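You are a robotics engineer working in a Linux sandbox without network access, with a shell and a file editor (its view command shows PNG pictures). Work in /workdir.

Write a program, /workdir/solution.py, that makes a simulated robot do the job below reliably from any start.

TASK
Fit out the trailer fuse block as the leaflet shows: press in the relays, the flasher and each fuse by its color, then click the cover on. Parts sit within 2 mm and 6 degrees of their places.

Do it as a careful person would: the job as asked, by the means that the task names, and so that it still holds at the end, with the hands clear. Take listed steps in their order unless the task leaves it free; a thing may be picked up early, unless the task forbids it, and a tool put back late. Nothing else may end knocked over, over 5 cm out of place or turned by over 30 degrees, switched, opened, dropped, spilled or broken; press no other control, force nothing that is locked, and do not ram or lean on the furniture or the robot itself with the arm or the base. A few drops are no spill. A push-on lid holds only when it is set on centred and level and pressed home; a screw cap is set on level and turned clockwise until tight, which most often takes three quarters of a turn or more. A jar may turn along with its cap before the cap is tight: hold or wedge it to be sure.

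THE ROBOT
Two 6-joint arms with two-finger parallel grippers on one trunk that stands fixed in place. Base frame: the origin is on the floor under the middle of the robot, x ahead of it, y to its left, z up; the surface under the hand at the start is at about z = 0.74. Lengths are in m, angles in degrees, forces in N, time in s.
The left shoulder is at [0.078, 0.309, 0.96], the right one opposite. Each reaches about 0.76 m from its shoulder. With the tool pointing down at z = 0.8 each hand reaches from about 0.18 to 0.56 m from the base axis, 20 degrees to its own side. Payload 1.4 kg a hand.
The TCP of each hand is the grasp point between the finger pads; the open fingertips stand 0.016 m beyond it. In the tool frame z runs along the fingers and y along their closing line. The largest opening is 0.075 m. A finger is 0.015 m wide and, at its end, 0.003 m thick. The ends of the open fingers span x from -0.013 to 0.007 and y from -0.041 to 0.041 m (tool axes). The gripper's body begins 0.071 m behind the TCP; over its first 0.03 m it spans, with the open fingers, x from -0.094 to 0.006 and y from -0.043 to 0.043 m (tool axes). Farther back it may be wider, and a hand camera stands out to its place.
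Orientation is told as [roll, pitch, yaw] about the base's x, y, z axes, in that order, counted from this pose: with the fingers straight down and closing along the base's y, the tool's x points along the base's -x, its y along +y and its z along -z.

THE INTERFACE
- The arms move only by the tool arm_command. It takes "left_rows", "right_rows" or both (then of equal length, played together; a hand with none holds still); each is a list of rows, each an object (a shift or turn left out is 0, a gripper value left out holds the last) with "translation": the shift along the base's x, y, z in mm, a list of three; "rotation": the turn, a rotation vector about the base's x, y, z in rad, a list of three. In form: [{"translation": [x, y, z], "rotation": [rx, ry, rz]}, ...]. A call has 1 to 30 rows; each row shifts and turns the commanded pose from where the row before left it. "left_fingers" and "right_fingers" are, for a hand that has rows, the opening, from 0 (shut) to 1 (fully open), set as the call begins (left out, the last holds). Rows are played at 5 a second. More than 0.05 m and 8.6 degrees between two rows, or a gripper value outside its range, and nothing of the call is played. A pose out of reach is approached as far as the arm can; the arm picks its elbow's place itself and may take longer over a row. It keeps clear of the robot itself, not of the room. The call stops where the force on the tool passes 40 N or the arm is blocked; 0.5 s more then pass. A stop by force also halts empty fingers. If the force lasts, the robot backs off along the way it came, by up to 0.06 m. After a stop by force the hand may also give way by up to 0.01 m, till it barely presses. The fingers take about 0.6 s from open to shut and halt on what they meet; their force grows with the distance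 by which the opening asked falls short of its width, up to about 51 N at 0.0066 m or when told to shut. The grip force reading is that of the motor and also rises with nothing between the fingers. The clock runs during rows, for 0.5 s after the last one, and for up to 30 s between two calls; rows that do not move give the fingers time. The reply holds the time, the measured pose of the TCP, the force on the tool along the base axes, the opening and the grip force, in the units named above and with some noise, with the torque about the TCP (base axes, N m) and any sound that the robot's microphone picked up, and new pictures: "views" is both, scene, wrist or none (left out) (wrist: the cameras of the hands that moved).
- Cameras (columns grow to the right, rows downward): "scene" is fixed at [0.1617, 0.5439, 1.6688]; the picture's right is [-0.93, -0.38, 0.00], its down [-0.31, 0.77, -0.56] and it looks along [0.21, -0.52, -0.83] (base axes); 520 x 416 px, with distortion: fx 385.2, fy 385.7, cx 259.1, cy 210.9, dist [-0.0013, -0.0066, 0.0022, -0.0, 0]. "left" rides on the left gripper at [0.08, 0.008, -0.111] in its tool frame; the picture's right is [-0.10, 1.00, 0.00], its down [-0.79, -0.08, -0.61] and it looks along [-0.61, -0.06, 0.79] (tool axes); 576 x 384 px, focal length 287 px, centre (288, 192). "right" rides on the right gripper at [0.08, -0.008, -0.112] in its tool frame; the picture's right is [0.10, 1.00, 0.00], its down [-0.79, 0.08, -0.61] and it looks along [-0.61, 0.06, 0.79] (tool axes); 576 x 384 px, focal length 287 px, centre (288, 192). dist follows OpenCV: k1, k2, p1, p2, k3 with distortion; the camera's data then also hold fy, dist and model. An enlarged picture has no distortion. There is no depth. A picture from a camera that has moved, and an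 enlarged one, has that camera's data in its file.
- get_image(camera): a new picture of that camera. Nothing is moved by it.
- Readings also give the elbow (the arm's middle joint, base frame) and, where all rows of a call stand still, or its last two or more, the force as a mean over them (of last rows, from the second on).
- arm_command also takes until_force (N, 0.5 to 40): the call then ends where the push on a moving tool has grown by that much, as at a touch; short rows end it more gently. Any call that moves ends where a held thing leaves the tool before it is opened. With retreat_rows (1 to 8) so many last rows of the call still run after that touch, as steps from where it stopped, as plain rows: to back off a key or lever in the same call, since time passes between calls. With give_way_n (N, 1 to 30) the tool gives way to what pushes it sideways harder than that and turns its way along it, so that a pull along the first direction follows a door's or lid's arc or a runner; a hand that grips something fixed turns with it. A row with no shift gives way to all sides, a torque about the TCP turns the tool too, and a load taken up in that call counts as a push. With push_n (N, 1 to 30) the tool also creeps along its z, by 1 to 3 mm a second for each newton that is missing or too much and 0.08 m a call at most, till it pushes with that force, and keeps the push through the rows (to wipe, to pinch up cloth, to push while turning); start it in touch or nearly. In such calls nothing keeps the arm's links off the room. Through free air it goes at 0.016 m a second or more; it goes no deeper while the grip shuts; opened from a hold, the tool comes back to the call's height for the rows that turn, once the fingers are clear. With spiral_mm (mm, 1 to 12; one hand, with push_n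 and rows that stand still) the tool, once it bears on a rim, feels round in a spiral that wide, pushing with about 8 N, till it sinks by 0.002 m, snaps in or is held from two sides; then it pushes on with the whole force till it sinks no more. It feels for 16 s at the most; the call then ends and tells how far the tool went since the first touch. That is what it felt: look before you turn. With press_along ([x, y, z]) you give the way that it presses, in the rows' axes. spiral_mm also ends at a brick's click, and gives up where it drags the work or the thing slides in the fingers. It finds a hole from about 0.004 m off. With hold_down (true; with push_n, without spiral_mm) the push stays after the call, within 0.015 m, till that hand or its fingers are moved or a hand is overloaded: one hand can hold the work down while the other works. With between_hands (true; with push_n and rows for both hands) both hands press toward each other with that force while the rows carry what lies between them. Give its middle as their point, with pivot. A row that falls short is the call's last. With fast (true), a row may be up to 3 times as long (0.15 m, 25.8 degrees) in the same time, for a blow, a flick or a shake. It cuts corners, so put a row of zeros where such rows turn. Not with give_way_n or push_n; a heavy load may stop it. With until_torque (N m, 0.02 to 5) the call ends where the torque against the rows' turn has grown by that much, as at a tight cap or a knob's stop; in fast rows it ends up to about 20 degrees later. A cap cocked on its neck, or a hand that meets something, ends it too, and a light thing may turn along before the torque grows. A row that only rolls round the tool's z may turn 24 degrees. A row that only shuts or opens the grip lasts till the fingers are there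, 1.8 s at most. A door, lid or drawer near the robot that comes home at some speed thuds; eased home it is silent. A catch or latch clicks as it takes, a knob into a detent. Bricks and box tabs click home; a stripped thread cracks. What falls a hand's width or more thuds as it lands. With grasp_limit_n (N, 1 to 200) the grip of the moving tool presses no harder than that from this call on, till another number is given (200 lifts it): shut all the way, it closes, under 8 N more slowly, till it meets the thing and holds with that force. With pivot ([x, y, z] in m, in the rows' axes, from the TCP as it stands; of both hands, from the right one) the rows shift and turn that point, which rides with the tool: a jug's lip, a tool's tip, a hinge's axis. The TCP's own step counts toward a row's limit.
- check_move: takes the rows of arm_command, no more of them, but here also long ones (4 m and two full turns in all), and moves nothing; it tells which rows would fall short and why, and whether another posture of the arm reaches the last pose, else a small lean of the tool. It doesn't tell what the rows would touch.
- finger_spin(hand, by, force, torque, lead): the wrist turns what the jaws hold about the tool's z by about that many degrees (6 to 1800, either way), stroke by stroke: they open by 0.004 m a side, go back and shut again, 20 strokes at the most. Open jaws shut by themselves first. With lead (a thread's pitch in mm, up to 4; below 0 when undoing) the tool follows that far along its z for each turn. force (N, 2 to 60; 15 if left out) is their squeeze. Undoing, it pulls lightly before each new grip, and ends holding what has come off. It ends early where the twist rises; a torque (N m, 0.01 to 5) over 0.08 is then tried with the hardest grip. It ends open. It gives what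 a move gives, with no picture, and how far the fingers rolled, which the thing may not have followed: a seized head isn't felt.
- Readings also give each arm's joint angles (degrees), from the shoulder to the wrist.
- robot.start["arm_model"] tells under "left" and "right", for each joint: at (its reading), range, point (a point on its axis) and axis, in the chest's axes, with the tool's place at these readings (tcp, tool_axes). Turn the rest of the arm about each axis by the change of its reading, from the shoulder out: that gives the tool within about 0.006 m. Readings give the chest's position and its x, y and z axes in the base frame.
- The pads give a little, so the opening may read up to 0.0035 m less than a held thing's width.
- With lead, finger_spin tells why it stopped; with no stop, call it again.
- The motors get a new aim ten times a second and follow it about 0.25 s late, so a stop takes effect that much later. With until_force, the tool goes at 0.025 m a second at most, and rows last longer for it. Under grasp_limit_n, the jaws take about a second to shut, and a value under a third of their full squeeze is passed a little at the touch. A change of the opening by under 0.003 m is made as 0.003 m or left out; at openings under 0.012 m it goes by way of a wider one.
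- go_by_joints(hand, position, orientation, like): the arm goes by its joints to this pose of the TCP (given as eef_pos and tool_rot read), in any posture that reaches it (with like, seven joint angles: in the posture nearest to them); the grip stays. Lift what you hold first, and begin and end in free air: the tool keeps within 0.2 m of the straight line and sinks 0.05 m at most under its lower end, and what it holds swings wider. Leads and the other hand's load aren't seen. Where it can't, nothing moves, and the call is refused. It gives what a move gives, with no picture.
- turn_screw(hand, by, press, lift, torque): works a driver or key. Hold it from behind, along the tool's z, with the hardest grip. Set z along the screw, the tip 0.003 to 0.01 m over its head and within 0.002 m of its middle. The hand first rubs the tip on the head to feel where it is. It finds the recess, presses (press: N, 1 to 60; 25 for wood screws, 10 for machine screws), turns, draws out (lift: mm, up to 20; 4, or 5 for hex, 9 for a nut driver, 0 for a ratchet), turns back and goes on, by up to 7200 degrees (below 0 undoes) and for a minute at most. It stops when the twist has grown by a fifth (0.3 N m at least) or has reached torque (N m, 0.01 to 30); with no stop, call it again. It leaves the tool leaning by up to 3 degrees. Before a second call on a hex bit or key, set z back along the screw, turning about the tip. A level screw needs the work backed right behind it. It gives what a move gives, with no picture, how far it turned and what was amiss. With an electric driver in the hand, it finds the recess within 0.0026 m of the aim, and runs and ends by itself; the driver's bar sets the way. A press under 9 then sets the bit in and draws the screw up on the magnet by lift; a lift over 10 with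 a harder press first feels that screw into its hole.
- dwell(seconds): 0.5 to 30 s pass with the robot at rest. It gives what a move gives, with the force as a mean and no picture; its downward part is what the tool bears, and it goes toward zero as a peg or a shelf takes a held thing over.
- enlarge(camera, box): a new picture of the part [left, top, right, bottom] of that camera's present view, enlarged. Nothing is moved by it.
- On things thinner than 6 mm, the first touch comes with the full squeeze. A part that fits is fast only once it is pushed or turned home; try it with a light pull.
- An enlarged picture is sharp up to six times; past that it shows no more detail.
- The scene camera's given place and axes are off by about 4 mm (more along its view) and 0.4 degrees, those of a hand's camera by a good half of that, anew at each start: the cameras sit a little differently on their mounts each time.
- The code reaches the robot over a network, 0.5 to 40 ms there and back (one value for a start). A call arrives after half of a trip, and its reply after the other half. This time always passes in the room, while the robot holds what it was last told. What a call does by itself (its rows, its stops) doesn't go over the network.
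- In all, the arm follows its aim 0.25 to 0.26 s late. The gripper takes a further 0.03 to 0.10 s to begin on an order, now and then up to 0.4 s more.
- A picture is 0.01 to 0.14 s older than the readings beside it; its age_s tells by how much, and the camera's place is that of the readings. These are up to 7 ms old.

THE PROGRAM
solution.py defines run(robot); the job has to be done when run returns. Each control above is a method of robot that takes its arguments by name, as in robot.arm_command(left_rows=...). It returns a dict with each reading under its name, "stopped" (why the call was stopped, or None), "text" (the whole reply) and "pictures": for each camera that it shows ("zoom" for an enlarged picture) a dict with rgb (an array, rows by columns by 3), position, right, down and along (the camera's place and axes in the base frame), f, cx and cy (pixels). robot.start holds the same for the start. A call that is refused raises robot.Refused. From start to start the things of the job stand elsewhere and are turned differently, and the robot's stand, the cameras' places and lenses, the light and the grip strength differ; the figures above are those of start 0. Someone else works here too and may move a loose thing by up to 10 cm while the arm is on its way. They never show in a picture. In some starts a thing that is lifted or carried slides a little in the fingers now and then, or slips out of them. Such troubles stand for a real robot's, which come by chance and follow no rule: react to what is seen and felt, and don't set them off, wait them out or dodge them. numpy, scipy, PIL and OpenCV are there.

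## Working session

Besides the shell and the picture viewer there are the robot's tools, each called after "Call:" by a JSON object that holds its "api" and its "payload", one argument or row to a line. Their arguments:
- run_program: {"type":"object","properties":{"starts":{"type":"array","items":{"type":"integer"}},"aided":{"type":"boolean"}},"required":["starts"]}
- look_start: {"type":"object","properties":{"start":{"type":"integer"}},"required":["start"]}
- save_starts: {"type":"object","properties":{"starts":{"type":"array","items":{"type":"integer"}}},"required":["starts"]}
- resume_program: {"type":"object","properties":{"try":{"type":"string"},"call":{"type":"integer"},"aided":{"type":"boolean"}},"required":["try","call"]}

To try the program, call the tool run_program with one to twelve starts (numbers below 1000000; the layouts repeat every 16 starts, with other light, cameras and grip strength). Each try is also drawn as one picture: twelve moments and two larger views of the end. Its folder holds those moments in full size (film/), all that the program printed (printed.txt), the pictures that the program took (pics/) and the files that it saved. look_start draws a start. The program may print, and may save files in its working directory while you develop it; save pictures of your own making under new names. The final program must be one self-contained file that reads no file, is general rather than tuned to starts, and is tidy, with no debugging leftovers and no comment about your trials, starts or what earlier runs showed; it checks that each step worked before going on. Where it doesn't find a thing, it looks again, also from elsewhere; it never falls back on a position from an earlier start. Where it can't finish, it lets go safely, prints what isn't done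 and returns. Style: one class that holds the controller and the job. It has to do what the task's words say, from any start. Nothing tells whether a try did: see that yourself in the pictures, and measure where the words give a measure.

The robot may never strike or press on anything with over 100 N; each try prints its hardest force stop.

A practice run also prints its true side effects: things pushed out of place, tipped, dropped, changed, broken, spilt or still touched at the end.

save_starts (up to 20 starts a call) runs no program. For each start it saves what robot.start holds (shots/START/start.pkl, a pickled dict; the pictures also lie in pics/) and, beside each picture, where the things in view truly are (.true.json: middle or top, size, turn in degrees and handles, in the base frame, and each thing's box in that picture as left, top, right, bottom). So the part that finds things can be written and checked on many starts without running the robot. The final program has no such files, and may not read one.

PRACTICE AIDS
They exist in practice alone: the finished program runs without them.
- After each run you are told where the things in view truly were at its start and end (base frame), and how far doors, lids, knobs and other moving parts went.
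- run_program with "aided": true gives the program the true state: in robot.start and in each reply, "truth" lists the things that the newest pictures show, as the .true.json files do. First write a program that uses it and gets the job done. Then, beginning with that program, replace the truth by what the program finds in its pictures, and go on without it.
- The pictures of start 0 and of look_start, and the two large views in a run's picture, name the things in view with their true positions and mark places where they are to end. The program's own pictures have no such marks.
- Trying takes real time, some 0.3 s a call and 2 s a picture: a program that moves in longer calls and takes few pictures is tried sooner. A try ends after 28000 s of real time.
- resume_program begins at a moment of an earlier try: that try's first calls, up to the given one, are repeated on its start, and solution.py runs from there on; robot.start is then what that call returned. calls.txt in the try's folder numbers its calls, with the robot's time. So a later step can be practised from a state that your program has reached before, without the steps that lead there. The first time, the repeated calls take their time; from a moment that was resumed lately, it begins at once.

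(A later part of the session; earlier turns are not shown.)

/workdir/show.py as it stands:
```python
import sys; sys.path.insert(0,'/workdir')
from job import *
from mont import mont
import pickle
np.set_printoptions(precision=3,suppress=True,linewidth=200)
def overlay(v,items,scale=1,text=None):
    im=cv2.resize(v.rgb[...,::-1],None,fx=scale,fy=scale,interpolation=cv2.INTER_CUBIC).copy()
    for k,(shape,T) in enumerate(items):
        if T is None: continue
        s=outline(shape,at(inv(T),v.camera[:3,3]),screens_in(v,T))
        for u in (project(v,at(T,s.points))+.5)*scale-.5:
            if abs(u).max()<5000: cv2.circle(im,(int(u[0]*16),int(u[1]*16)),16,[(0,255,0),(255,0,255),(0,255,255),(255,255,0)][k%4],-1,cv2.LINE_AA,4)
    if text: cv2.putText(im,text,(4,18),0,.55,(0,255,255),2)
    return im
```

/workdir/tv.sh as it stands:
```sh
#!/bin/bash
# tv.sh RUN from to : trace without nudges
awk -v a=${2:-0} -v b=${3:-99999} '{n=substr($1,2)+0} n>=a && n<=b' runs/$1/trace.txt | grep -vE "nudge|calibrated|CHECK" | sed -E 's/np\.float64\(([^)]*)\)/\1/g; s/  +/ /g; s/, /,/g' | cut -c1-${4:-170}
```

View /workdir/runs/031_start108/film.png

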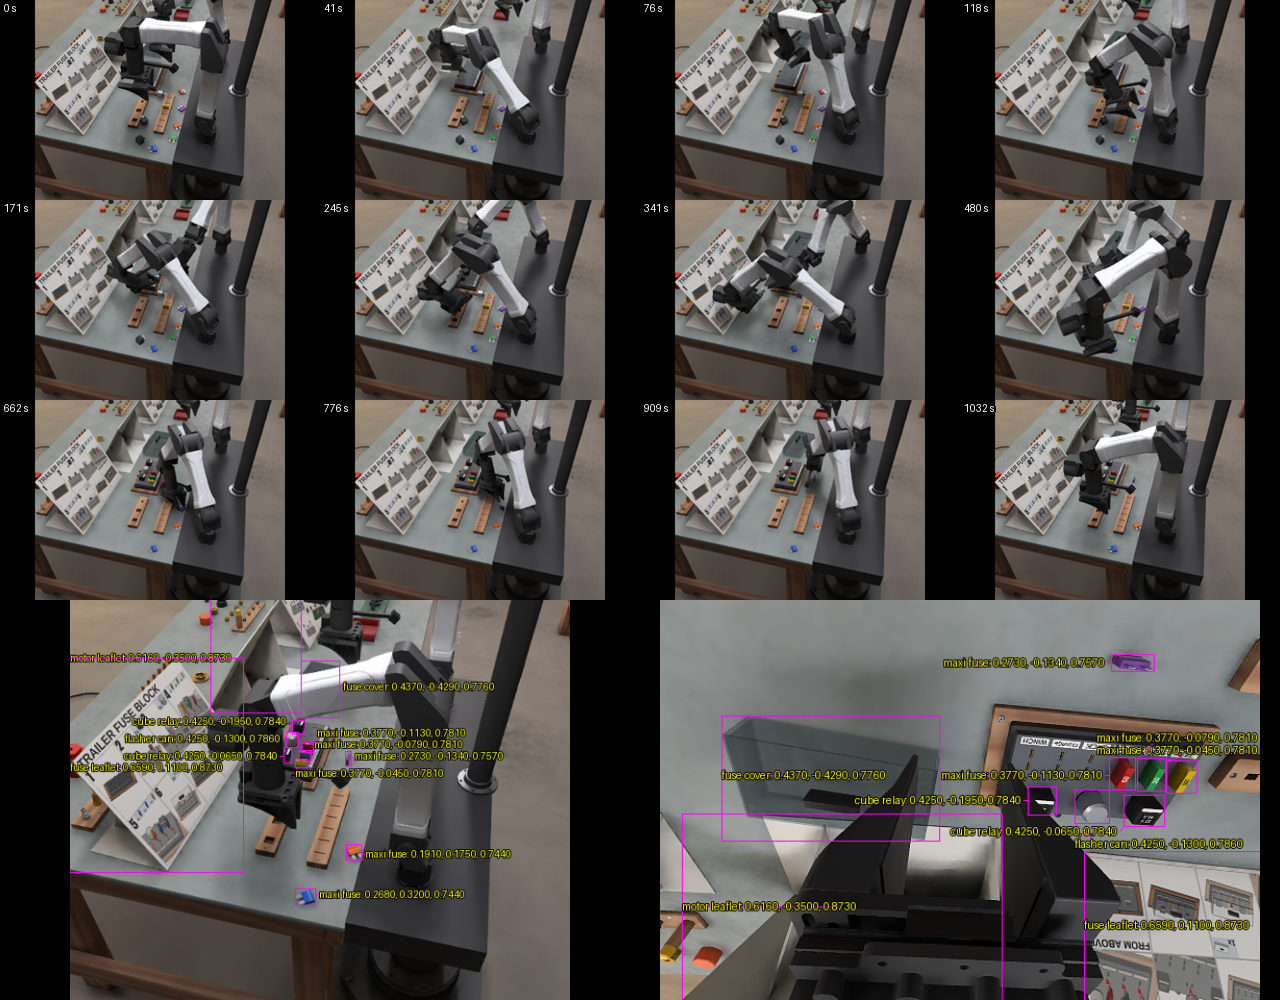

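```bash
cd /workdir && ./tv.sh runs/031_start108 557 600 220
```

```text
awk: fatal: cannot open file `runs/runs/031_start108/trace.txt' for reading: No such file or directory
```

```bash
cd /workdir && ./tv.sh runs/031_start108 662 760 200 | grep -v nudge
```

```text
awk: fatal: cannot open file `runs/runs/031_start108/trace.txt' for reading: No such file or directory
```

```bash
cd /workdir && ./tv.sh 031_start108 557 600 220
```

```text
#557 t643.0 seated? yellow fuse (0.77,[0.1,-0.0,0.6,-0.4,-2.4,0.2])
#557 t643.0 plan purple fuse 6.2 left 73 [ 90. -110. -1. 7. 0.] 0.0341
#557 t643.0 travel left [0.198 0.062 0.804] ways 1 rows 13 spare 0.002 0.005 True
#557 t643.0 travel right [ 0.24 -0.46 0.96] ways 1 rows 18 spare 0.007 0.022 True
#560 t655.7 sight purple fuse left (0.69,[4.0,-4.3,0.7,1.1,0.3,-1.0])
#560 t655.7 fresh (0.69,[4.0,-3.9,0.7,1.9,0.4,-1.7])
#562 t657.3 sight purple fuse left (0.57,[-0.1,-1.6,-0.3,0.7,-0.3,0.2])
#563 t658.1 approach left 0.014 [ 0.7 -0.5 0.3]
#564 t659.0 approach left 0.008 [-1. 1.1 -2.1]
#565 t659.0 sight purple fuse left (0.66,[0.4,-0.7,-0.1,0.2,-0.1,0.1])
#566 t659.9 approach left 0.004 [-1. 1. 1.6]
#567 t660.8 approach left 0 [-0.6 1.3 5.3]
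#568 t661.6 approach left 0 [-1.2 1.3 5.3]
#569 t662.3 approach left 0 [-1.2 1.2 5.3]
#571 t664.4 SETBACK purple fuse the grasp missed
#571 t664.4 plan purple fuse 6.6 left 73 [ 90. -110. -1. 7. 0.] 0.0431
#571 t664.4 travel left [0.196 0.059 0.804] ways 1 rows 1 spare 0.003 0.000 True
#573 t668.5 sight purple fuse left (0.68,[-0.6,-4.4,1.3,0.9,0.5,-1.3])
#573 t668.5 fresh (0.68,[-0.7,-3.3,1.4,2.3,0.5,-3.1])
#575 t670.0 sight purple fuse left (0.53,[0.2,-0.8,-0.7,1.0,-0.2,0.2])
#576 t670.8 approach left 0.014 [ 0.6 2.4 -0.9]
#577 t671.6 approach left 0.008 [ 0.5 -0.9 -0.5]
#578 t671.6 sight purple fuse left (0.63,[0.5,-1.3,-0.8,0.2,-0.3,0.2])
#579 t672.4 approach left 0.004 [ 0.4 -1.4 1.5]
#580 t673.2 approach left 0 [-0. -1. 5.2]
#581 t673.9 approach left 0 [ 0.4 -0.8 4.9]
#582 t674.6 approach left 0 [ 0.6 -0.5 5. ]
#584 t676.7 SETBACK purple fuse the grasp missed
#584 t676.7 plan purple fuse 8.6 left 73 [ 90. -110. -1. 7. 0.] 0.0381
#584 t676.7 travel left [0.196 0.058 0.804] ways 1 rows 1 spare 0.002 -0.000 True
#586 t680.6 sight purple fuse left (0.66,[-0.5,-4.2,1.0,1.3,0.5,-1.3])
#586 t680.6 fresh (0.66,[-0.5,-3.1,1.1,2.7,0.5,-2.2])
#588 t682.0 sight purple fuse left (0.52,[0.0,-0.9,-0.0,0.7,0.0,0.0])
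#589 t682.9 approach left 0.014 [-0.3 0.2 -0.6]
#590 t683.7 approach left 0.008 [-0.1 -0.2 -0.7]
#591 t683.7 sight purple fuse left (0.62,[0.0,-1.6,-0.5,0.2,-0.4,0.2])
#592 t684.6 approach left 0.004 [-0.3 -0.2 1.6]
#593 t685.3 approach left 0 [-0.4 0.1 5.3]
#594 t686.0 approach left 0 [-0.7 0.5 5.2]
#595 t686.8 approach left 0 [-0.7 0.5 5.2]
#597 t688.9 SETBACK purple fuse the grasp missed
#597 t688.9 plan purple fuse 12.6 left 73 [ 90. -110. -1. 7. 0.] 0.0381
#597 t688.9 travel left [0.196 0.059 0.804] ways 1 rows 1 spare 0.002 0.001 True
#599 t693.2 sight purple fuse left (0.67,[-0.2,-4.4,1.0,1.1,0.4,-1.2])
#599 t693.2 fresh (0.68,[-0.3,-3.3,1.2,2.6,0.4,-3.0])
```

```bash
cd /workdir && ./tv.sh 031_start108 662 760 200 | grep -v nudge
```

```text
#662 t752.2 SETBACK purple fuse the grasp missed
#662 t752.2 plan purple fuse 37.6 left 74 [ 90. -110. 2. 7. -8.] 0.0381
#662 t752.2 travel left [0.197 0.061 0.807] ways 1 rows 2 spare 0.002 0.003 True
#664 t756.6 sight purple fuse left (0.73,[0.4,-3.7,0.5,1.2,0.4,-1.0])
#664 t756.6 fresh (0.74,[0.4,-3.0,0.6,2.3,0.6,-2.0])
#666 t758.1 sight purple fuse left (0.51,[0.2,-2.4,-0.7,0.4,0.5,-0.4])
#667 t758.9 approach left 0.011 [-1.4 -2.2 0.2]
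#668 t759.6 approach left 0.005 [ 0.2 1.1 -1.5]
#669 t759.6 sight purple fuse left None
#670 t760.5 approach left 0 [0.7 0.3 3.3]
#671 t761.2 approach left 0 [0.6 0.1 3.1]
#672 t762.0 approach left 0 [0.1 0.3 3.3]
#673 t763.1 shut left 0.0068 off [-1.0,0.1,3.1,0.1,-0.4,0.1]
#676 t766.1 SETBACK purple fuse the grasp missed
#676 t766.1 plan purple fuse 42.1 left 73 [ 90. -110. -1. 7. 0.] 0.0431
#676 t766.1 travel left [0.196 0.059 0.804] ways 1 rows 2 spare 0.002 0.002 True
#678 t770.5 sight purple fuse left None
#678 t770.5 fresh (0.51,[-2.6,9.1,-0.4,5.1,-2.0,90.5])
#678 t770.5 plan purple fuse 9.9 left 129 [ 180. -110. -6. 7. 0.] 0.0229
#678 t770.5 travel left [0.197 0.061 0.809] ways 1 rows 1 spare 0.004 0.000 True
#680 t775.8 sight purple fuse left (0.68,[0.9,0.7,1.4,0.1,-0.1,1.9])
#680 t775.8 fresh (0.59,[0.7,0.7,1.4,0.0,-0.0,-178.0])
#682 t777.0 sight purple fuse left (0.66,[0.6,0.1,0.4,-0.1,-0.1,0.9])
#683 t777.9 approach left 0.03 [ 2.2 1.3 -1.9]
#684 t778.6 approach left 0.024 [ 0.2 -0.1 -1.3]
#685 t778.6 sight purple fuse left (0.62,[0.1,0.5,-0.1,0.0,-0.1,0.2])
#686 t779.5 approach left 0.018 [ 0.5 -2. 0.3]
#687 t780.2 approach left 0.018 [ 3.3 -2.3 0.2]
#688 t780.9 approach left 0.012 [ 1.6 0.2 -0.1]
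#689 t781.6 approach left 0.006 [-1.2 0.1 -0.9]
#690 t782.4 approach left 0 [ 1.3 -1.6 -0.4]
#691 t783.1 approach left 0 [ 1.6 -0.5 0.1]
#692 t783.9 approach left 0 [-0.9 2.4 -0.1]
#693 t785.0 shut left 0.0072 off [-1.8,-1.4,-0.8,0.1,-0.4,-0.2]
#695 t787.0 rise 0.0437 [ 0.1 -0.2 -1.4] 0.0068
#696 t787.0 hold left (0.5,[-0.8,-0.1,15.3,0.1,0.4,0.4]) (0.59,[0.2,-0.3,13.5,0.8,-0.5,0.8])
#696 t787.0 meeting inf False
#696 t787.0 staging inf False
#696 t787.0 travel left [ 0.265 -0.139 0.81 ] ways 2 rows 14 spare 0.002 0.001 True
#698 t797.1 hold left (0.59,[-0.7,-0.1,16.0,0.5,-0.2,0.2]) (0.6,[-0.6,-0.2,15.7,1.0,-0.3,0.2])
#700 t799.2 lower 0.01 0.0111
#701 t800.0 lower 0.007 0.009
#702 t800.7 lower 0.004 0.004
#703 t801.4 lower 0.001 0.0024
#704 t802.2 lower -0.002 0.0018
#708 t805.9 plan purple fuse 10.4 left 123 [ 180. -135. -6. 7. 0.] 0.0229
#708 t805.9 travel left [ 0.265 -0.136 0.811] ways 1 rows 1 spare 0.002 0.014 True
#710 t811.0 sight purple fuse left (0.56,[11.2,-3.0,4.6,-0.8,0.4,-1.5])
#710 t811.0 fresh (0.13,[22.4,0.2,10.4,121.5,9.7,-126.2])
#712 t812.3 sight purple fuse left (0.53,[0.9,0.9,-0.2,0.1,-0.1,0.4])
#713 t813.2 approach left 0.029 [ 0. -0. 2.2]
#714 t813.9 approach left 0.023 [-1.5 0.4 -0.3]
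#715 t813.9 sight purple fuse left (0.57,[-0.6,0.2,0.0,-0.0,-0.0,-0.5])
#716 t814.9 approach left 0.017 [-2.2 3.8 -3.5]
#717 t815.6 approach left 0.017 [-0.5 1.5 -1.1]
#718 t816.4 approach left 0.011 [-0.2 2.9 -2.2]
#719 t817.1 approach left 0.011 [ 1.4 -1.8 -0.5]
#720 t818.0 approach left 0.006 [-1.2 -0.3 -3. ]
#721 t818.8 approach left 0 [-0.5 0. -1. ]
#722 t819.9 shut left 0.0076 off [-0.7,0.5,-0.7,-0.1,-0.0,0.1]
#724 t822.0 rise 0.0435 [ 0. 0.6 -1.2] 0.0076
#725 t822.0 hold left (0.49,[-2.1,-0.4,14.8,0.2,0.6,0.1]) (0.68,[0.3,0.0,7.3,0.2,-3.1,0.6])
#725 t822.0 meeting inf False
#725 t822.0 staging inf False
#725 t822.0 travel left [ 0.265 -0.143 0.805] ways 1 rows 1 spare 0.002 0.001 True
#727 t829.6 hold left (0.67,[-0.5,-0.0,15.7,0.1,0.1,-0.0]) (0.69,[0.6,-0.0,14.2,0.3,1.2,0.1])
#729 t831.6 lower 0.01 0.009
#730 t832.4 lower 0.007 0.0054
#731 t833.1 lower 0.004 0.0051
#732 t833.8 lower 0.001 0.0012
#733 t834.6 lower -0.002 0.0009
#734 t835.3 lower -0.005 0.0013
#738 t839.0 plan purple fuse 10.4 left 123 [ 180. -135. -6. 7. 0.] 0.0229
#738 t839.0 travel left [ 0.265 -0.136 0.81 ] ways 1 rows 1 spare 0.005 0.007 True
#740 t843.9 sight purple fuse left (0.59,[12.5,-2.5,4.3,-0.5,0.2,-0.1])
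#740 t843.9 fresh (0.18,[19.3,-2.6,11.5,127.9,-0.9,-125.7])
#742 t845.2 sight purple fuse left (0.56,[0.6,0.5,-0.5,-0.1,0.0,0.0])
#743 t846.1 approach left 0.029 [-0.5 -1.1 0.9]
#744 t846.8 approach left 0.023 [ 2.1 -0.2 0.4]
#745 t847.5 approach left 0.023 [ 1.4 -1.7 1.1]
#746 t847.5 sight purple fuse left (0.55,[0.5,1.4,0.2,-0.2,-0.0,0.6])
#747 t848.4 approach left 0.017 [-1.2 0.1 -1.4]
#748 t849.2 approach left 0.011 [-0.9 -0.5 1.4]
#749 t849.9 approach left 0.006 [1.1 0.2 1.3]
#750 t850.6 approach left 0 [-1.2 1.8 -1.4]
#751 t851.4 approach left 0 [-3.4 0.8 -1.3]
#752 t852.1 approach left 0 [ 0.2 1.6 -0.9]
#753 t853.2 shut left 0.0076 off [-1.7,-0.2,0.4,-0.1,-0.3,0.1]
#755 t855.3 rise 0.0427 [ 0.5 0.9 -1.6] 0.0076
#756 t855.3 hold left (0.52,[-2.4,-0.5,15.0,0.3,0.4,-0.4]) (0.69,[0.4,0.0,7.5,-0.1,-2.1,0.2])
#756 t855.3 meeting inf False
#756 t855.3 staging inf False
#756 t855.3 travel left [ 0.265 -0.142 0.805] ways 1 rows 1 spare 0.003 0.001 True
#758 t863.2 hold left (0.69,[-0.4,-0.0,15.7,0.0,0.3,0.0]) (0.7,[0.2,0.0,14.9,0.1,0.9,0.1])
#760 t865.3 lower 0.01 0.0092
```

```bash
cd /workdir && cat ov2.py | head -50; cat t38.py; python3 t38.py 031_start108 purple 557 600
```

```text
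# ov2.py RUN cols scale call call ...
from dbg import *
from show import overlay,mont
import glob
d=glob.glob(f'runs/{sys.argv[1]}')[0]; V=load(d+'/views.pkl'); ims=[]
for a in sys.argv[4:]:
    lo,hi=map(int,(a+'-'+a).split('-')[:2])
    for v in V:
        if lo<=v.call<=hi:
            f=getattr(v,'fit',None); ims.append(overlay(v,[(v.shape,f.pose)] if f else [],1,'%d %s %s %s'%(v.call,v.hand[0],v.who,'%.2f'%f.rating if f else '')))
print(len(ims)); mont(ims,int(sys.argv[2]),float(sys.argv[3]))
# t38.py RUN name lo hi : truth of a part at each view
from dbg import *
V=load('runs/'+sys.argv[1]+'/views.pkl'); last=None
for v in V:
    if int(sys.argv[3])<=v.call<=int(sys.argv[4]):
        x=[(t['centre'],t['yaw'],t['tilt']) for t in v.truth if sys.argv[2] in t['name']]
        if len(sys.argv)>5: x=[a for a in x if np.linalg.norm(np.array(a[0])-v.tool[:3,3])<.07]
        if x!=last: print(v.call,v.who,x)
        last=x
557 check_seated []
```

```bash
cd /workdir && cat src/e_fit.py src/f_bench.py
```

```text
# ---------------------------------------------------------------- fitting shapes to pictures

def tones(view):
    """The picture with its darks spread, its colour differences stressed and its grain smoothed."""
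    if not hasattr(view, "tones"):
        root = np.sqrt(cv2.GaussianBlur(view.rgb.astype(np.float32), (0, 0), 0.7) + 8)
        grey = root.mean(2, keepdims=True)
        view.tones = (grey + 1.5 * (root - grey)) / np.float32(np.sqrt(3))
    return view.tones


def edge_maps(view, scale):
    """How clearly an edge runs through each pixel of the shrunk picture, for twelve directions of its normal."""
    kept = vars(view).setdefault("edge_maps", {})
    if scale in kept:
        return kept[scale]
    small = cv2.resize(tones(view), None, fx=scale, fy=scale, interpolation=cv2.INTER_AREA)
    gx, gy = cv2.Scharr(small, -1, 1, 0) / 16, cv2.Scharr(small, -1, 0, 1) / 16
    xx, xy, yy = (gx * gx).sum(2), (gx * gy).sum(2), (gy * gy).sum(2)
    maps = []
    for angle in np.arange(12) * np.pi / 12:
        c, s = np.float32(np.cos(angle)), np.float32(np.sin(angle))
        across = np.maximum(c * c * xx + 2 * c * s * xy + s * s * yy, 0)
        clear = np.sqrt(across / (across + 0.5)) * (across / (xx + yy + 1e-6)) ** 4
        maps.append(cv2.GaussianBlur(clear, (0, 0), 0.8))
    return kept.setdefault(scale, np.array(maps))


def screens_in(view, T):
    """The planes of what may hide things in this view, in the frame of the pose T."""
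    screens = [planes @ inv(place) @ T for place, planes in view.screens]
    for top in view.tops:
        plugged = T[2, 2] > 0.9 and box_distance(top, T[:3, 3]) < 0.008
        sides = np.c_[np.vstack([np.eye(3), -np.eye(3)]), 3 * MM - np.tile(top.half, 2)]
        screens.append(SOCKET if plugged else sides @ top.inverse @ T)
    return screens


def match_outline(view, shape, guesses, reach):
    """Slides each guessed pose's outline over the picture, by up to reach. Gives (score, pose) for each."""
    step = max(0.8 * MM, shape.corners.max() / 45)
    depth = np.linalg.norm(guesses[0][:3, 3] - view.camera[:3, 3])
    scale = min(1.0, 2 ** (round(3 * np.log2(depth / (view.f * step))) / 3))
    span = int(reach * view.f / depth * scale) + 1
    maps = np.pad(edge_maps(view, scale), ((0, 0), (span, span), (span, span)), constant_values=0.15)
    windows = np.lib.stride_tricks.sliding_window_view(maps, (2 * span + 1, 2 * span + 1), axis=(1, 2))
    found = []
    for T in guesses:
        seen = outline(shape, at(inv(T), view.camera[:3, 3]), screens_in(view, T))
        uv = project(view, at(T, seen.points))
        along = project(view, at(T, seen.points + seen.tangents * MM)) - uv
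        way = np.round(np.arctan2(along[:, 0], -along[:, 1]) * 12 / np.pi).astype(int) % 12
        u, v = np.round((uv + 0.5) * scale - 0.5).astype(int).T
        inside = (u >= 0) & (v >= 0) & (u < windows.shape[2]) & (v < windows.shape[1])
        weight = np.linalg.norm(along, axis=1) * depth / view.f / MM
        score = np.tensordot(weight[inside], windows[way[inside], v[inside], u[inside]] - 0.15, 1)
        score /= np.sqrt(weight.sum() + 20)
        row, column = np.unravel_index(score.argmax(), score.shape)
        middle = at(inv(view.camera), T[:3, 3])
        moved = np.r_[np.array([column - span, row - span]) / scale / view.f * middle[2], 0]
        found.append((score.max(), shift(*view.camera[:3, :3] @ moved) @ T))
    return found


def edge_offsets(view, T, seen, reach):
    """For each outline point, how far out along its normal the picture's edge lies, and how clear it is."""
    steps = np.linspace(-1, 1, 41) * (reach + 0.6 * MM)
    probes = (seen.points[:, None, None] + seen.normals[:, None, None] * steps[:, None, None]
              + seen.tangents[:, None, None] * np.array([[-0.5], [0], [0.5]]) * MM)
    uv = project(view, at(T, probes))
    pixel = np.linalg.norm(T[:3, 3] - view.camera[:3, 3]) / view.f
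    width = max(0.8 * pixel, 0.15 * MM, reach / 8) / (steps[1] - steps[0])
    slope = gaussian_filter1d(sample(tones(view), uv).mean(2), width, axis=1, order=1, mode="nearest")
    slope = np.linalg.norm(slope, axis=2) * width * 2.5
    crest = np.zeros_like(slope, bool)
    crest[:, 1:-1] = (slope[:, 1:-1] >= slope[:, :-2]) & (slope[:, 1:-1] > slope[:, 2:])
    clear = crest * slope / (slope + 0.8)
    best = np.clip((clear * np.exp(-0.5 * (steps / reach) ** 2)).argmax(1), 1, 39)
    inside = in_picture(view, uv[:, 20, 1], 3)
    return (steps[0] + peak_place(slope, best) * (steps[1] - steps[0]),
            np.clip(clear[np.arange(len(best)), best] * 2 - 0.25, 0, 1) * inside, inside)


def fit_shape(view, shape, T, doubt, home, reaches):
    """Refines a shape's pose on a picture's edges.

    doubt is the covariance, in the shape's frame, of its way from the expected pose (home)."""
    prior, eye = np.linalg.inv(doubt), view.camera[:3, 3]
    for reach in np.array(reaches) * MM:
        seen = outline(shape, at(inv(T), eye), screens_in(view, T))
        if len(seen.points) < 15:
            return None
        offset, clear, inside = edge_offsets(view, T, seen, reach)
        found = at(T, seen.points + seen.normals * offset[:, None])
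        planes = unit(np.cross(found - eye, seen.tangents @ T[:3, :3].T))
        points, planes, clear = seen.points[inside], planes[inside], clear[inside]
        if len(points) < 15:
            return None
        for k in range(5):
            local = planes @ T[:3, :3]
            miss = ((at(T, points) - eye) * planes).sum(1)
            J = np.c_[local, np.cross(points, local)]
            weight = clear / (1 + (miss / (reach * (0.8 if k < 2 else 0.5))) ** 2) ** 2 / (0.4 * MM) ** 2
            information = J.T @ (J * weight[:, None]) + prior
            T = T @ twist(-np.linalg.solve(information, J.T @ (weight * miss) + prior @ untwist(inv(home) @ T)))
    away = untwist(inv(home) @ T)
    return SimpleNamespace(pose=T, spread=np.linalg.inv(information), strain=away @ prior @ away,
                           hits=clear * np.exp(-0.5 * (miss / (0.4 * reach)) ** 2))


def doubt_of(millimetres, degrees):
    return np.diag(np.r_[np.broadcast_to(millimetres, 3) * MM, np.radians(np.broadcast_to(degrees, 3))] ** 2)

# ---------------------------------------------------------------- reading the bench

HUES = {"red": 0, "orange": 22, "yellow": 45, "green": 134, "blue": 223, "purple": 276}
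STAND_EDGE = np.array([0.167, 0, 0.865])
RACK_HEIGHT, CELL = 0.018, 0.002
RACK_SIZES = ((0.048, 0.25, RACK_HEIGHT), (0.046, 0.19, RACK_HEIGHT))
CHART = np.mgrid[-0.3:0.2:CELL, -0.54:0.54:CELL, 0:1].transpose(1, 2, 3, 0)[:, :, 0] + [0, 0, RACK_HEIGHT - BLOCK_HEIGHT]


def disc(diameter):
    return cv2.getStructuringElement(cv2.MORPH_ELLIPSE, (int(diameter / CELL) | 1,) * 2)


def morph(mask, operation, diameter):
    return cv2.morphologyEx(mask.astype(np.uint8), operation, disc(diameter)) > 0


def past_stand(eyes, points):
    """Whether eyes see points of the bench past the upper front edge of the robot's stand."""
    sight, edge = eyes - points, STAND_EDGE - points
    return (eyes[..., 0] > STAND_EDGE[0]) | (sight[..., 0] * edge[..., 2] > sight[..., 2] * edge[..., 0])


def unhidden(view, points):
    """Whether points of the base frame are in the picture and not behind the stand or a screen."""
    towards = unit(view.camera[:3, 3] - points)
    seen = in_picture(view, project(view, points), 2) & past_stand(view.camera[:3, 3], points)
    for planes in screens_in(view, np.eye(4)):
        seen[seen] = ~pierced(planes, points[seen], towards[seen])
    return seen


def well_placed(uv):
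    """Whether pixels of a wide view lie inside it and beside the open fingers."""
    aside = abs(uv[..., 0] - 288)
    return (aside < 255) & (uv[..., 1] > 25) & (uv[..., 1] < np.where(aside > 190, 250, 150))


def colours(rgb, white):
    """Hue, saturation and value, with the table's top as white."""
    return np.moveaxis(cv2.cvtColor((rgb / white).astype(np.float32), cv2.COLOR_RGB2HSV), -1, 0)


def hue_distance(hue, name):
    return abs((hue - HUES[name] + 180) % 360 - 180)


def has_hue(hue, saturation, name, least, leeway=1.0):
    """Orange has to be more vivid than the racks' wood."""
    return ((hue_distance(hue, name) < leeway * (12 if HUES[name] < 90 else 24))
            & (saturation > (0.59 if name == "orange" else least)))


def chart_view(view, block):
    """The bench as seen from above, cell by cell, with the steepness of the view on each cell."""
    points = at(block, CHART)
    seen = morph(unhidden(view, points.reshape(-1, 3)).reshape(points.shape[:2]), cv2.MORPH_ERODE, 0.016)
    steep = seen * unit(view.camera[:3, 3] - points)[..., 2]
    rgb = sample(cv2.GaussianBlur(view.rgb.astype(np.float32), (0, 0), 0.8), project(view, points)) + 3
    near = rgb[(steep > 0.5) & (abs(CHART[..., 0] + 0.065) < 0.14) & (abs(CHART[..., 1]) < 0.43) & ~ON_BOARD]
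    white = view.white
    if len(near) > 500:
        near = near[near[:, 1] >= np.percentile(near[:, 1], 30)]
        warmth = near[:, 0] / near[:, 1]
        white = np.median(near[warmth <= np.median(warmth)], axis=0)
    hue, saturation, value = colours(rgb, white)
    return SimpleNamespace(steep=steep, white=white, hue=hue, saturation=saturation, value=value,
                           wood=(abs(hue - 25) < 12) & (saturation > 0.27) & (saturation < 0.58) & (value > 0.72),
                           bare=(saturation < 0.09) & (value > 0.55) & (value < 1.25))


ON_BOARD = (abs(CHART[..., 0]) < 0.074) & (abs(CHART[..., 1]) < 0.132)


def blurred(cells, width):
    return cv2.GaussianBlur(cells.astype(np.float32), (0, 0), width / CELL)


def signs_of(part, seen):
    """How much each cell of a chart looks like the part."""
    if part.shape is FUSE:
        return has_hue(seen.hue, seen.saturation, part.colour, 0.45) & (seen.value > (0.75 if part.colour == "orange" else 0.3))
    if part.shape is FLASHER:
        level = np.log(seen.value + 0.05)
        return 3 * abs(level - blurred(level, 0.006)) * (seen.saturation < 0.45) * ~seen.wood
    if part.shape is COVER:
        return morph((seen.value < 0.8) & (seen.saturation < 0.3), cv2.MORPH_OPEN, 0.03)
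    return morph(seen.value < 0.4, cv2.MORPH_OPEN, 0.008)


def merged(charts, layers):
    """The mean of one layer of each chart, in which the steep views count most."""
    weights = [seen.steep ** 6 for seen in charts]
    return sum(w * layer for w, layer in zip(weights, layers)) / np.maximum(sum(weights), 0.1)


def spots(part, charts, taken):
    """The places on the charts that look a little like the part, the likeliest first."""
    bench = blurred(merged(charts, [seen.bare | seen.wood for seen in charts]), 0.025)
    signs = merged(charts, [signs_of(part, seen) for seen in charts]) * np.where(taken, 0.25, 1)
    score = blurred(signs, 0.04 if part.shape is COVER else 0.009) * np.clip(bench / 0.5, 0.2, 1) ** (part.shape is not COVER)
    top = (score > 0.025) & (score == cv2.dilate(score, disc(0.045))) & (abs(CHART[..., 0] + 0.05) < 0.2)
    return CHART[top][np.argsort(-score[top])]


def find_racks(wood, block):
    """Boxes where the racks' outlines cover the most of the chart's votes for wood."""
    wood, racks = np.where(ON_BOARD, -1, wood).astype(np.float32), []
    for size in RACK_SIZES:
        span = np.mgrid[-70:71, -70:71, 0:1].transpose(1, 2, 3, 0)[:, :, 0] * CELL
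        best = (0,)
        for angle in range(-90, 90, 2):
            cover = cv2.filter2D(wood, -1, (box_distance(box(turn("z", angle), size), span) < 0).astype(np.float32))
            best = max(best, (cover.max(), angle, np.unravel_index(cover.argmax(), cover.shape)))
        if best[0] > 0.2 * size[0] * size[1] / CELL ** 2:
            racks.append(box(block @ shift(*CHART[best[2]]) @ shift(z=-RACK_HEIGHT / 2) @ turn("z", best[1]), size))
            wood[box_distance(racks[-1], at(block, CHART)) < 0.005] = -1
    return racks


LEAFLET_FEET = np.array([shift(x, 0.24, -BLOCK_HEIGHT) @ turn("z", angle)
                         for x in np.arange(0.04, 0.2, 0.004) for angle in range(-20, 21, 2)])


def leaflet_votes(view, block):
    """For each pose that the leaflet's foot may have, how much of it has bare table before it and paper behind."""
    probes = np.mgrid[-0.012:0.0121:0.008, -0.18:0.181:0.01, 0:1].reshape(3, -1).T
    points = placed(block @ LEAFLET_FEET, probes)
    red = np.log(sample(view.rgb[..., 0].astype(np.float32), project(view, points)) + 5).reshape(len(points), 4, -1)
    seen = unhidden(view, points.reshape(-1, 3)).reshape(red.shape).all(1)
    step = red[:, 2] - red[:, :2].max(1) - abs(red[:, 0] - red[:, 1])
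    return (np.clip(step / 0.1, 0, 1) * seen).sum(1)


def attitudes(shape, whole=False):
    """The ways in which a part can rest on a flat top; those that look alike only once, unless whole."""
    spins = range(0, 360 if whole or shape is RELAY else 180, 30 if shape is FLASHER else 90)
    lying = [turn("x", 90) @ turn("z", spin) for spin in spins] * (shape is not COVER)
    return lying + [np.eye(4)] * (shape is RELAY or shape is COVER) + [turn("x", 180)] * (shape is RELAY or shape is FLASHER)


def steady(shape, T):
    """Whether a part would be laid down in this attitude: not on its head, nor a fuse on its edge."""
    return T[2, 2] > -0.5 and (shape is not FUSE or abs(T[2, 1]) > 0.5)


def resting(shape, attitude, level):
    """The pose with this attitude whose middle lies over the origin and whose lowest point is at the level."""
    T = attitude @ shift(*-shape.middle)
    return shift(z=level - at(T, shape.corners)[:, 2].min()) @ T


def may_carry(top, point, tops):
    """Whether a point lies over this top and over none of the others, as far as their places are known."""
    return all(beside_box(one, point) * (1 if one is top else -1) < 0.01 for one in tops)


def settled(shape, T, tops):
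    """The pose nearest to T in which the part lies on one of the tops or is plugged into it."""
    up, middle = T[2, :3], at(T, shape.middle)
    flat = unit(up * [1, 1, 0] if shape is FLASHER and abs(up[2]) < 0.7 else np.where(abs(up) == abs(up).max(), up, 0))
    attitude = pose(T[:3, :3] @ rot(np.cross(flat, up)))
    under = [top for top in tops + [TABLE] if may_carry(top, middle, tops)] or [TABLE]
    rests = [resting(shape, attitude, top.top) for top in under]
    rests += [shift(z=top.top) @ attitude for top in under if top is not TABLE and flat[2] > 0.5]
    return shift(*middle[:2]) @ min(rests, key=lambda rest: abs(rest[2, 3] - T[2, 3]))


def along_ray(view, shape, T, height):
    """Moves a pose along the camera's ray through it until the shape's middle is at this height."""
    middle = at(T, shape.middle)
    return shift(*on_plane(view, project(view, middle), height) - middle) @ T


def in_frame(T, doubt):
    """A covariance along the base's axes, as one along the axes of T."""
    R = np.kron(np.eye(2), T[:3, :3])
    return R.T @ doubt @ R


def looks_like(view, part, T):
    """Whether the picture has the part's colour within its body."""
    shape = part.shape
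    grid = np.mgrid[-1:1:5j, -1:1:5j, -1:1:5j].reshape(3, -1).T
    points = at(T, shape.middle + grid * np.r_[0.55 * shape.corners.max(0)[:2], 0.6 * shape.middle[2]])
    points = points[unhidden(view, points)]
    if len(points) < 10:
        return False
    hue, saturation, value = colours(sample(view.rgb, project(view, points))[None] + 3.0, view.white)[:, 0]
    if shape is FUSE:
        lit = np.angle(((saturation * value) ** 3 * np.exp(1j * np.radians(hue))).sum(), deg=True)
        return (part.colour == min(HUES, key=lambda name: hue_distance(lit, name))
                and has_hue(hue, saturation, part.colour, 0.3, 1.35).mean() > 0.5)
    return np.median(saturation) < 0.4 and (shape is not RELAY or np.percentile(value, 35) < 0.6)


def stripe_shown(view, T):
    """How much brighter a relay's head is at its stripe than at its other three sides, if the head is seen."""
    line = np.linspace([-10, -9, 26.6], [-10, 9, 26.6], 9) * MM
    points = [at(T @ turn("z", spin), line) for spin in (0, 90, 180, 270)]
    if T[:3, 2] @ unit(view.camera[:3, 3] - points[0][4]) < 0.2:
        return 0.0
    light = [np.percentile(sample(view.rgb, project(view, p[shown])).mean(1), 30) if shown.sum() > 3 else np.nan
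             for p in points for shown in [unhidden(view, p)]]
    return float(np.clip(np.nan_to_num(np.log((light[0] + 10) / (np.fmax.reduce(light[1:]) + 10))), -1, 1))


def base_shown(view, T):
    """How much darker a flasher is round its base than round its head."""
    angle = np.arctan2(*at(inv(T), view.camera[:3, 3])[1::-1]) + np.linspace(-1, 1, 15)
    rings = [at(T, np.c_[r * np.cos(angle), r * np.sin(angle), 0 * angle + z] * MM) for r, z in ((15.2, 1.3), (14, 28))]
    shown = unhidden(view, rings[0]) & unhidden(view, rings[1])
    base, head = (sample(view.rgb, project(view, ring)).mean(1) + 10 for ring in rings)
    return float(np.clip(np.median(np.log(head / base)[shown]), -1, 1)) if shown.sum() > 3 else 0.0


def best_fit(view, part, tries):
    """Fits the part from each (start, expected pose, doubt) and keeps the fit that explains the picture best."""
    reaches = (4, 2, 1.5, 1) if part.shape is COVER else (2, 1.5, 1, 0.6)
    fits = [fit_shape(view, part.shape, start, doubt, home, reaches) for start, home, doubt in tries]
    fits = [fit for fit in fits if fit and looks_like(view, part, fit.pose)]
    for fit in fits:
        count = len(fit.hits)
        marks = stripe_shown if part.shape is RELAY else base_shown if part.shape is FLASHER else None
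        fit.rating = ((fit.hits - 0.2).sum() / np.sqrt(count * (count + 30)) / 0.8 - 0.004 * fit.strain
                      + (0.1 * marks(view, fit.pose) if marks else 0))
    return max(fits, key=lambda fit: fit.rating, default=None)


def rests_in(view, shape, point, reach):
    """How a part may rest near a point: (its pose over the origin, the top under it, whether that is usual)."""
    rests = []
    for top in [TABLE] + [one for one in view.tops if beside_box(one, point) < reach]:
        rests += [(resting(shape, T, top.top), top, top is TABLE and steady(shape, T)) for T in attitudes(shape)]
        rests += [(shift(z=top.top), top, top is not view.tops[-1])] if top is not TABLE else []
    return rests


def recognise(view, part, point, reach):
    """The best fit of a part that rests, in any attitude, near a point of the picture."""
    shape, found, fits = part.shape, {True: [], False: []}, []
    yaws = range(0, 180, 3) if shape is COVER else range(0, 360, 12)
    for rest, top, usual in rests_in(view, shape, point, reach):
        height = at(rest, shape.middle)[2]
        place = shift(*on_plane(view, project(view, point), height)[:2])
        matches = match_outline(view, shape, [place @ turn("z", yaw) @ rest for yaw in yaws], reach)
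        matches = ((score, along_ray(view, shape, T, height)) for score, T in sorted(matches, key=lambda match: -match[0]))
        found[usual] += itertools.islice(((score, T) for score, T in matches if may_carry(top, at(T, shape.middle), view.tops)
                                          and looks_like(view, part, T)), 3)
    for usual, matches in found.items():
        starts = [T for _, T in sorted(matches, key=lambda match: -match[0])[:8 if usual else 4]]
        fit = best_fit(view, part, [(T, T, in_frame(T, doubt_of((4, 4, 3), (4, 4, 10)))) for T in starts])
        if fit:
            fit.rating -= 0.1 * (not usual)
            fits.append(fit)
    return max(fits, key=lambda one: one.rating, default=None)


def track(view, part, T, doubt, reach):
    """The best fit of a part that is expected at the pose T, with a covariance along its own axes.

    With a wide reach, the part may also prove to be spun about its axis."""
    shape = part.shape
    variances, axes = np.linalg.eigh(doubt[3:, 3:] * np.outer(*[[1, 1, shape is not FLASHER]] * 2))
    steps = np.arange(-2, 2.1, 0.5) if variances[2] > np.radians(2.5) ** 2 else [0]
    tilts = [shift(*shape.middle) @ pose(rot(axes[:, 2] * np.sqrt(variances[2]) * k)) @ shift(*-shape.middle) for k in steps]
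    matches = sorted(match_outline(view, shape, [T @ tilt for tilt in tilts], reach), key=lambda match: -match[0])
    starts = [start for _, start in matches[:2]]
    fit = best_fit(view, part, [(start, T, doubt) for start in starts + [T]])
    angles = (90, 180, 270) if shape is RELAY else [*range(-75, -10, 15), *range(15, 91, 15)] if shape is FLASHER else ()
    spins = [turn("z", angle) for angle in angles if reach > 0.006]
    spun = best_fit(view, part, [((fit.pose if fit else starts[0]) @ spin, T @ spin, in_frame(spin, doubt)) for spin in spins])
    return spun if spun and (not fit or spun.rating > fit.rating + 0.04) else fit
```

```bash
cd /workdir && python3 ov2.py 031_start108 3 0.72 560 562 565 696 710 712 725 727 740; python3 t38.py 031_start108 maxi 557 760 near
```

```text
9
557 check_seated [([0.377, -0.079, 0.781], 90.0, 0)]
560 sight [([0.196, 0.059, 0.744], -35.0, 88)]
669 sight [([0.205, 0.071, 0.755], 54.0, 90)]
678 sight [([0.197, 0.06, 0.755], 58.0, 90)]
696 check_hold [([0.198, 0.061, 0.798], 58.0, 89)]
698 check_hold [([0.27, -0.145, 0.802], 1.0, 149)]
710 sight [([0.272, -0.145, 0.757], 1.0, 180)]
725 check_hold [([0.273, -0.145, 0.799], 0.0, 179)]
727 check_hold [([0.268, -0.14, 0.8], -1.0, 176)]
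740 sight [([0.272, -0.146, 0.757], 0.0, 180)]
756 check_hold [([0.272, -0.146, 0.799], -1.0, 179)]
758 check_hold [([0.267, -0.14, 0.798], 0.0, 175)]
```

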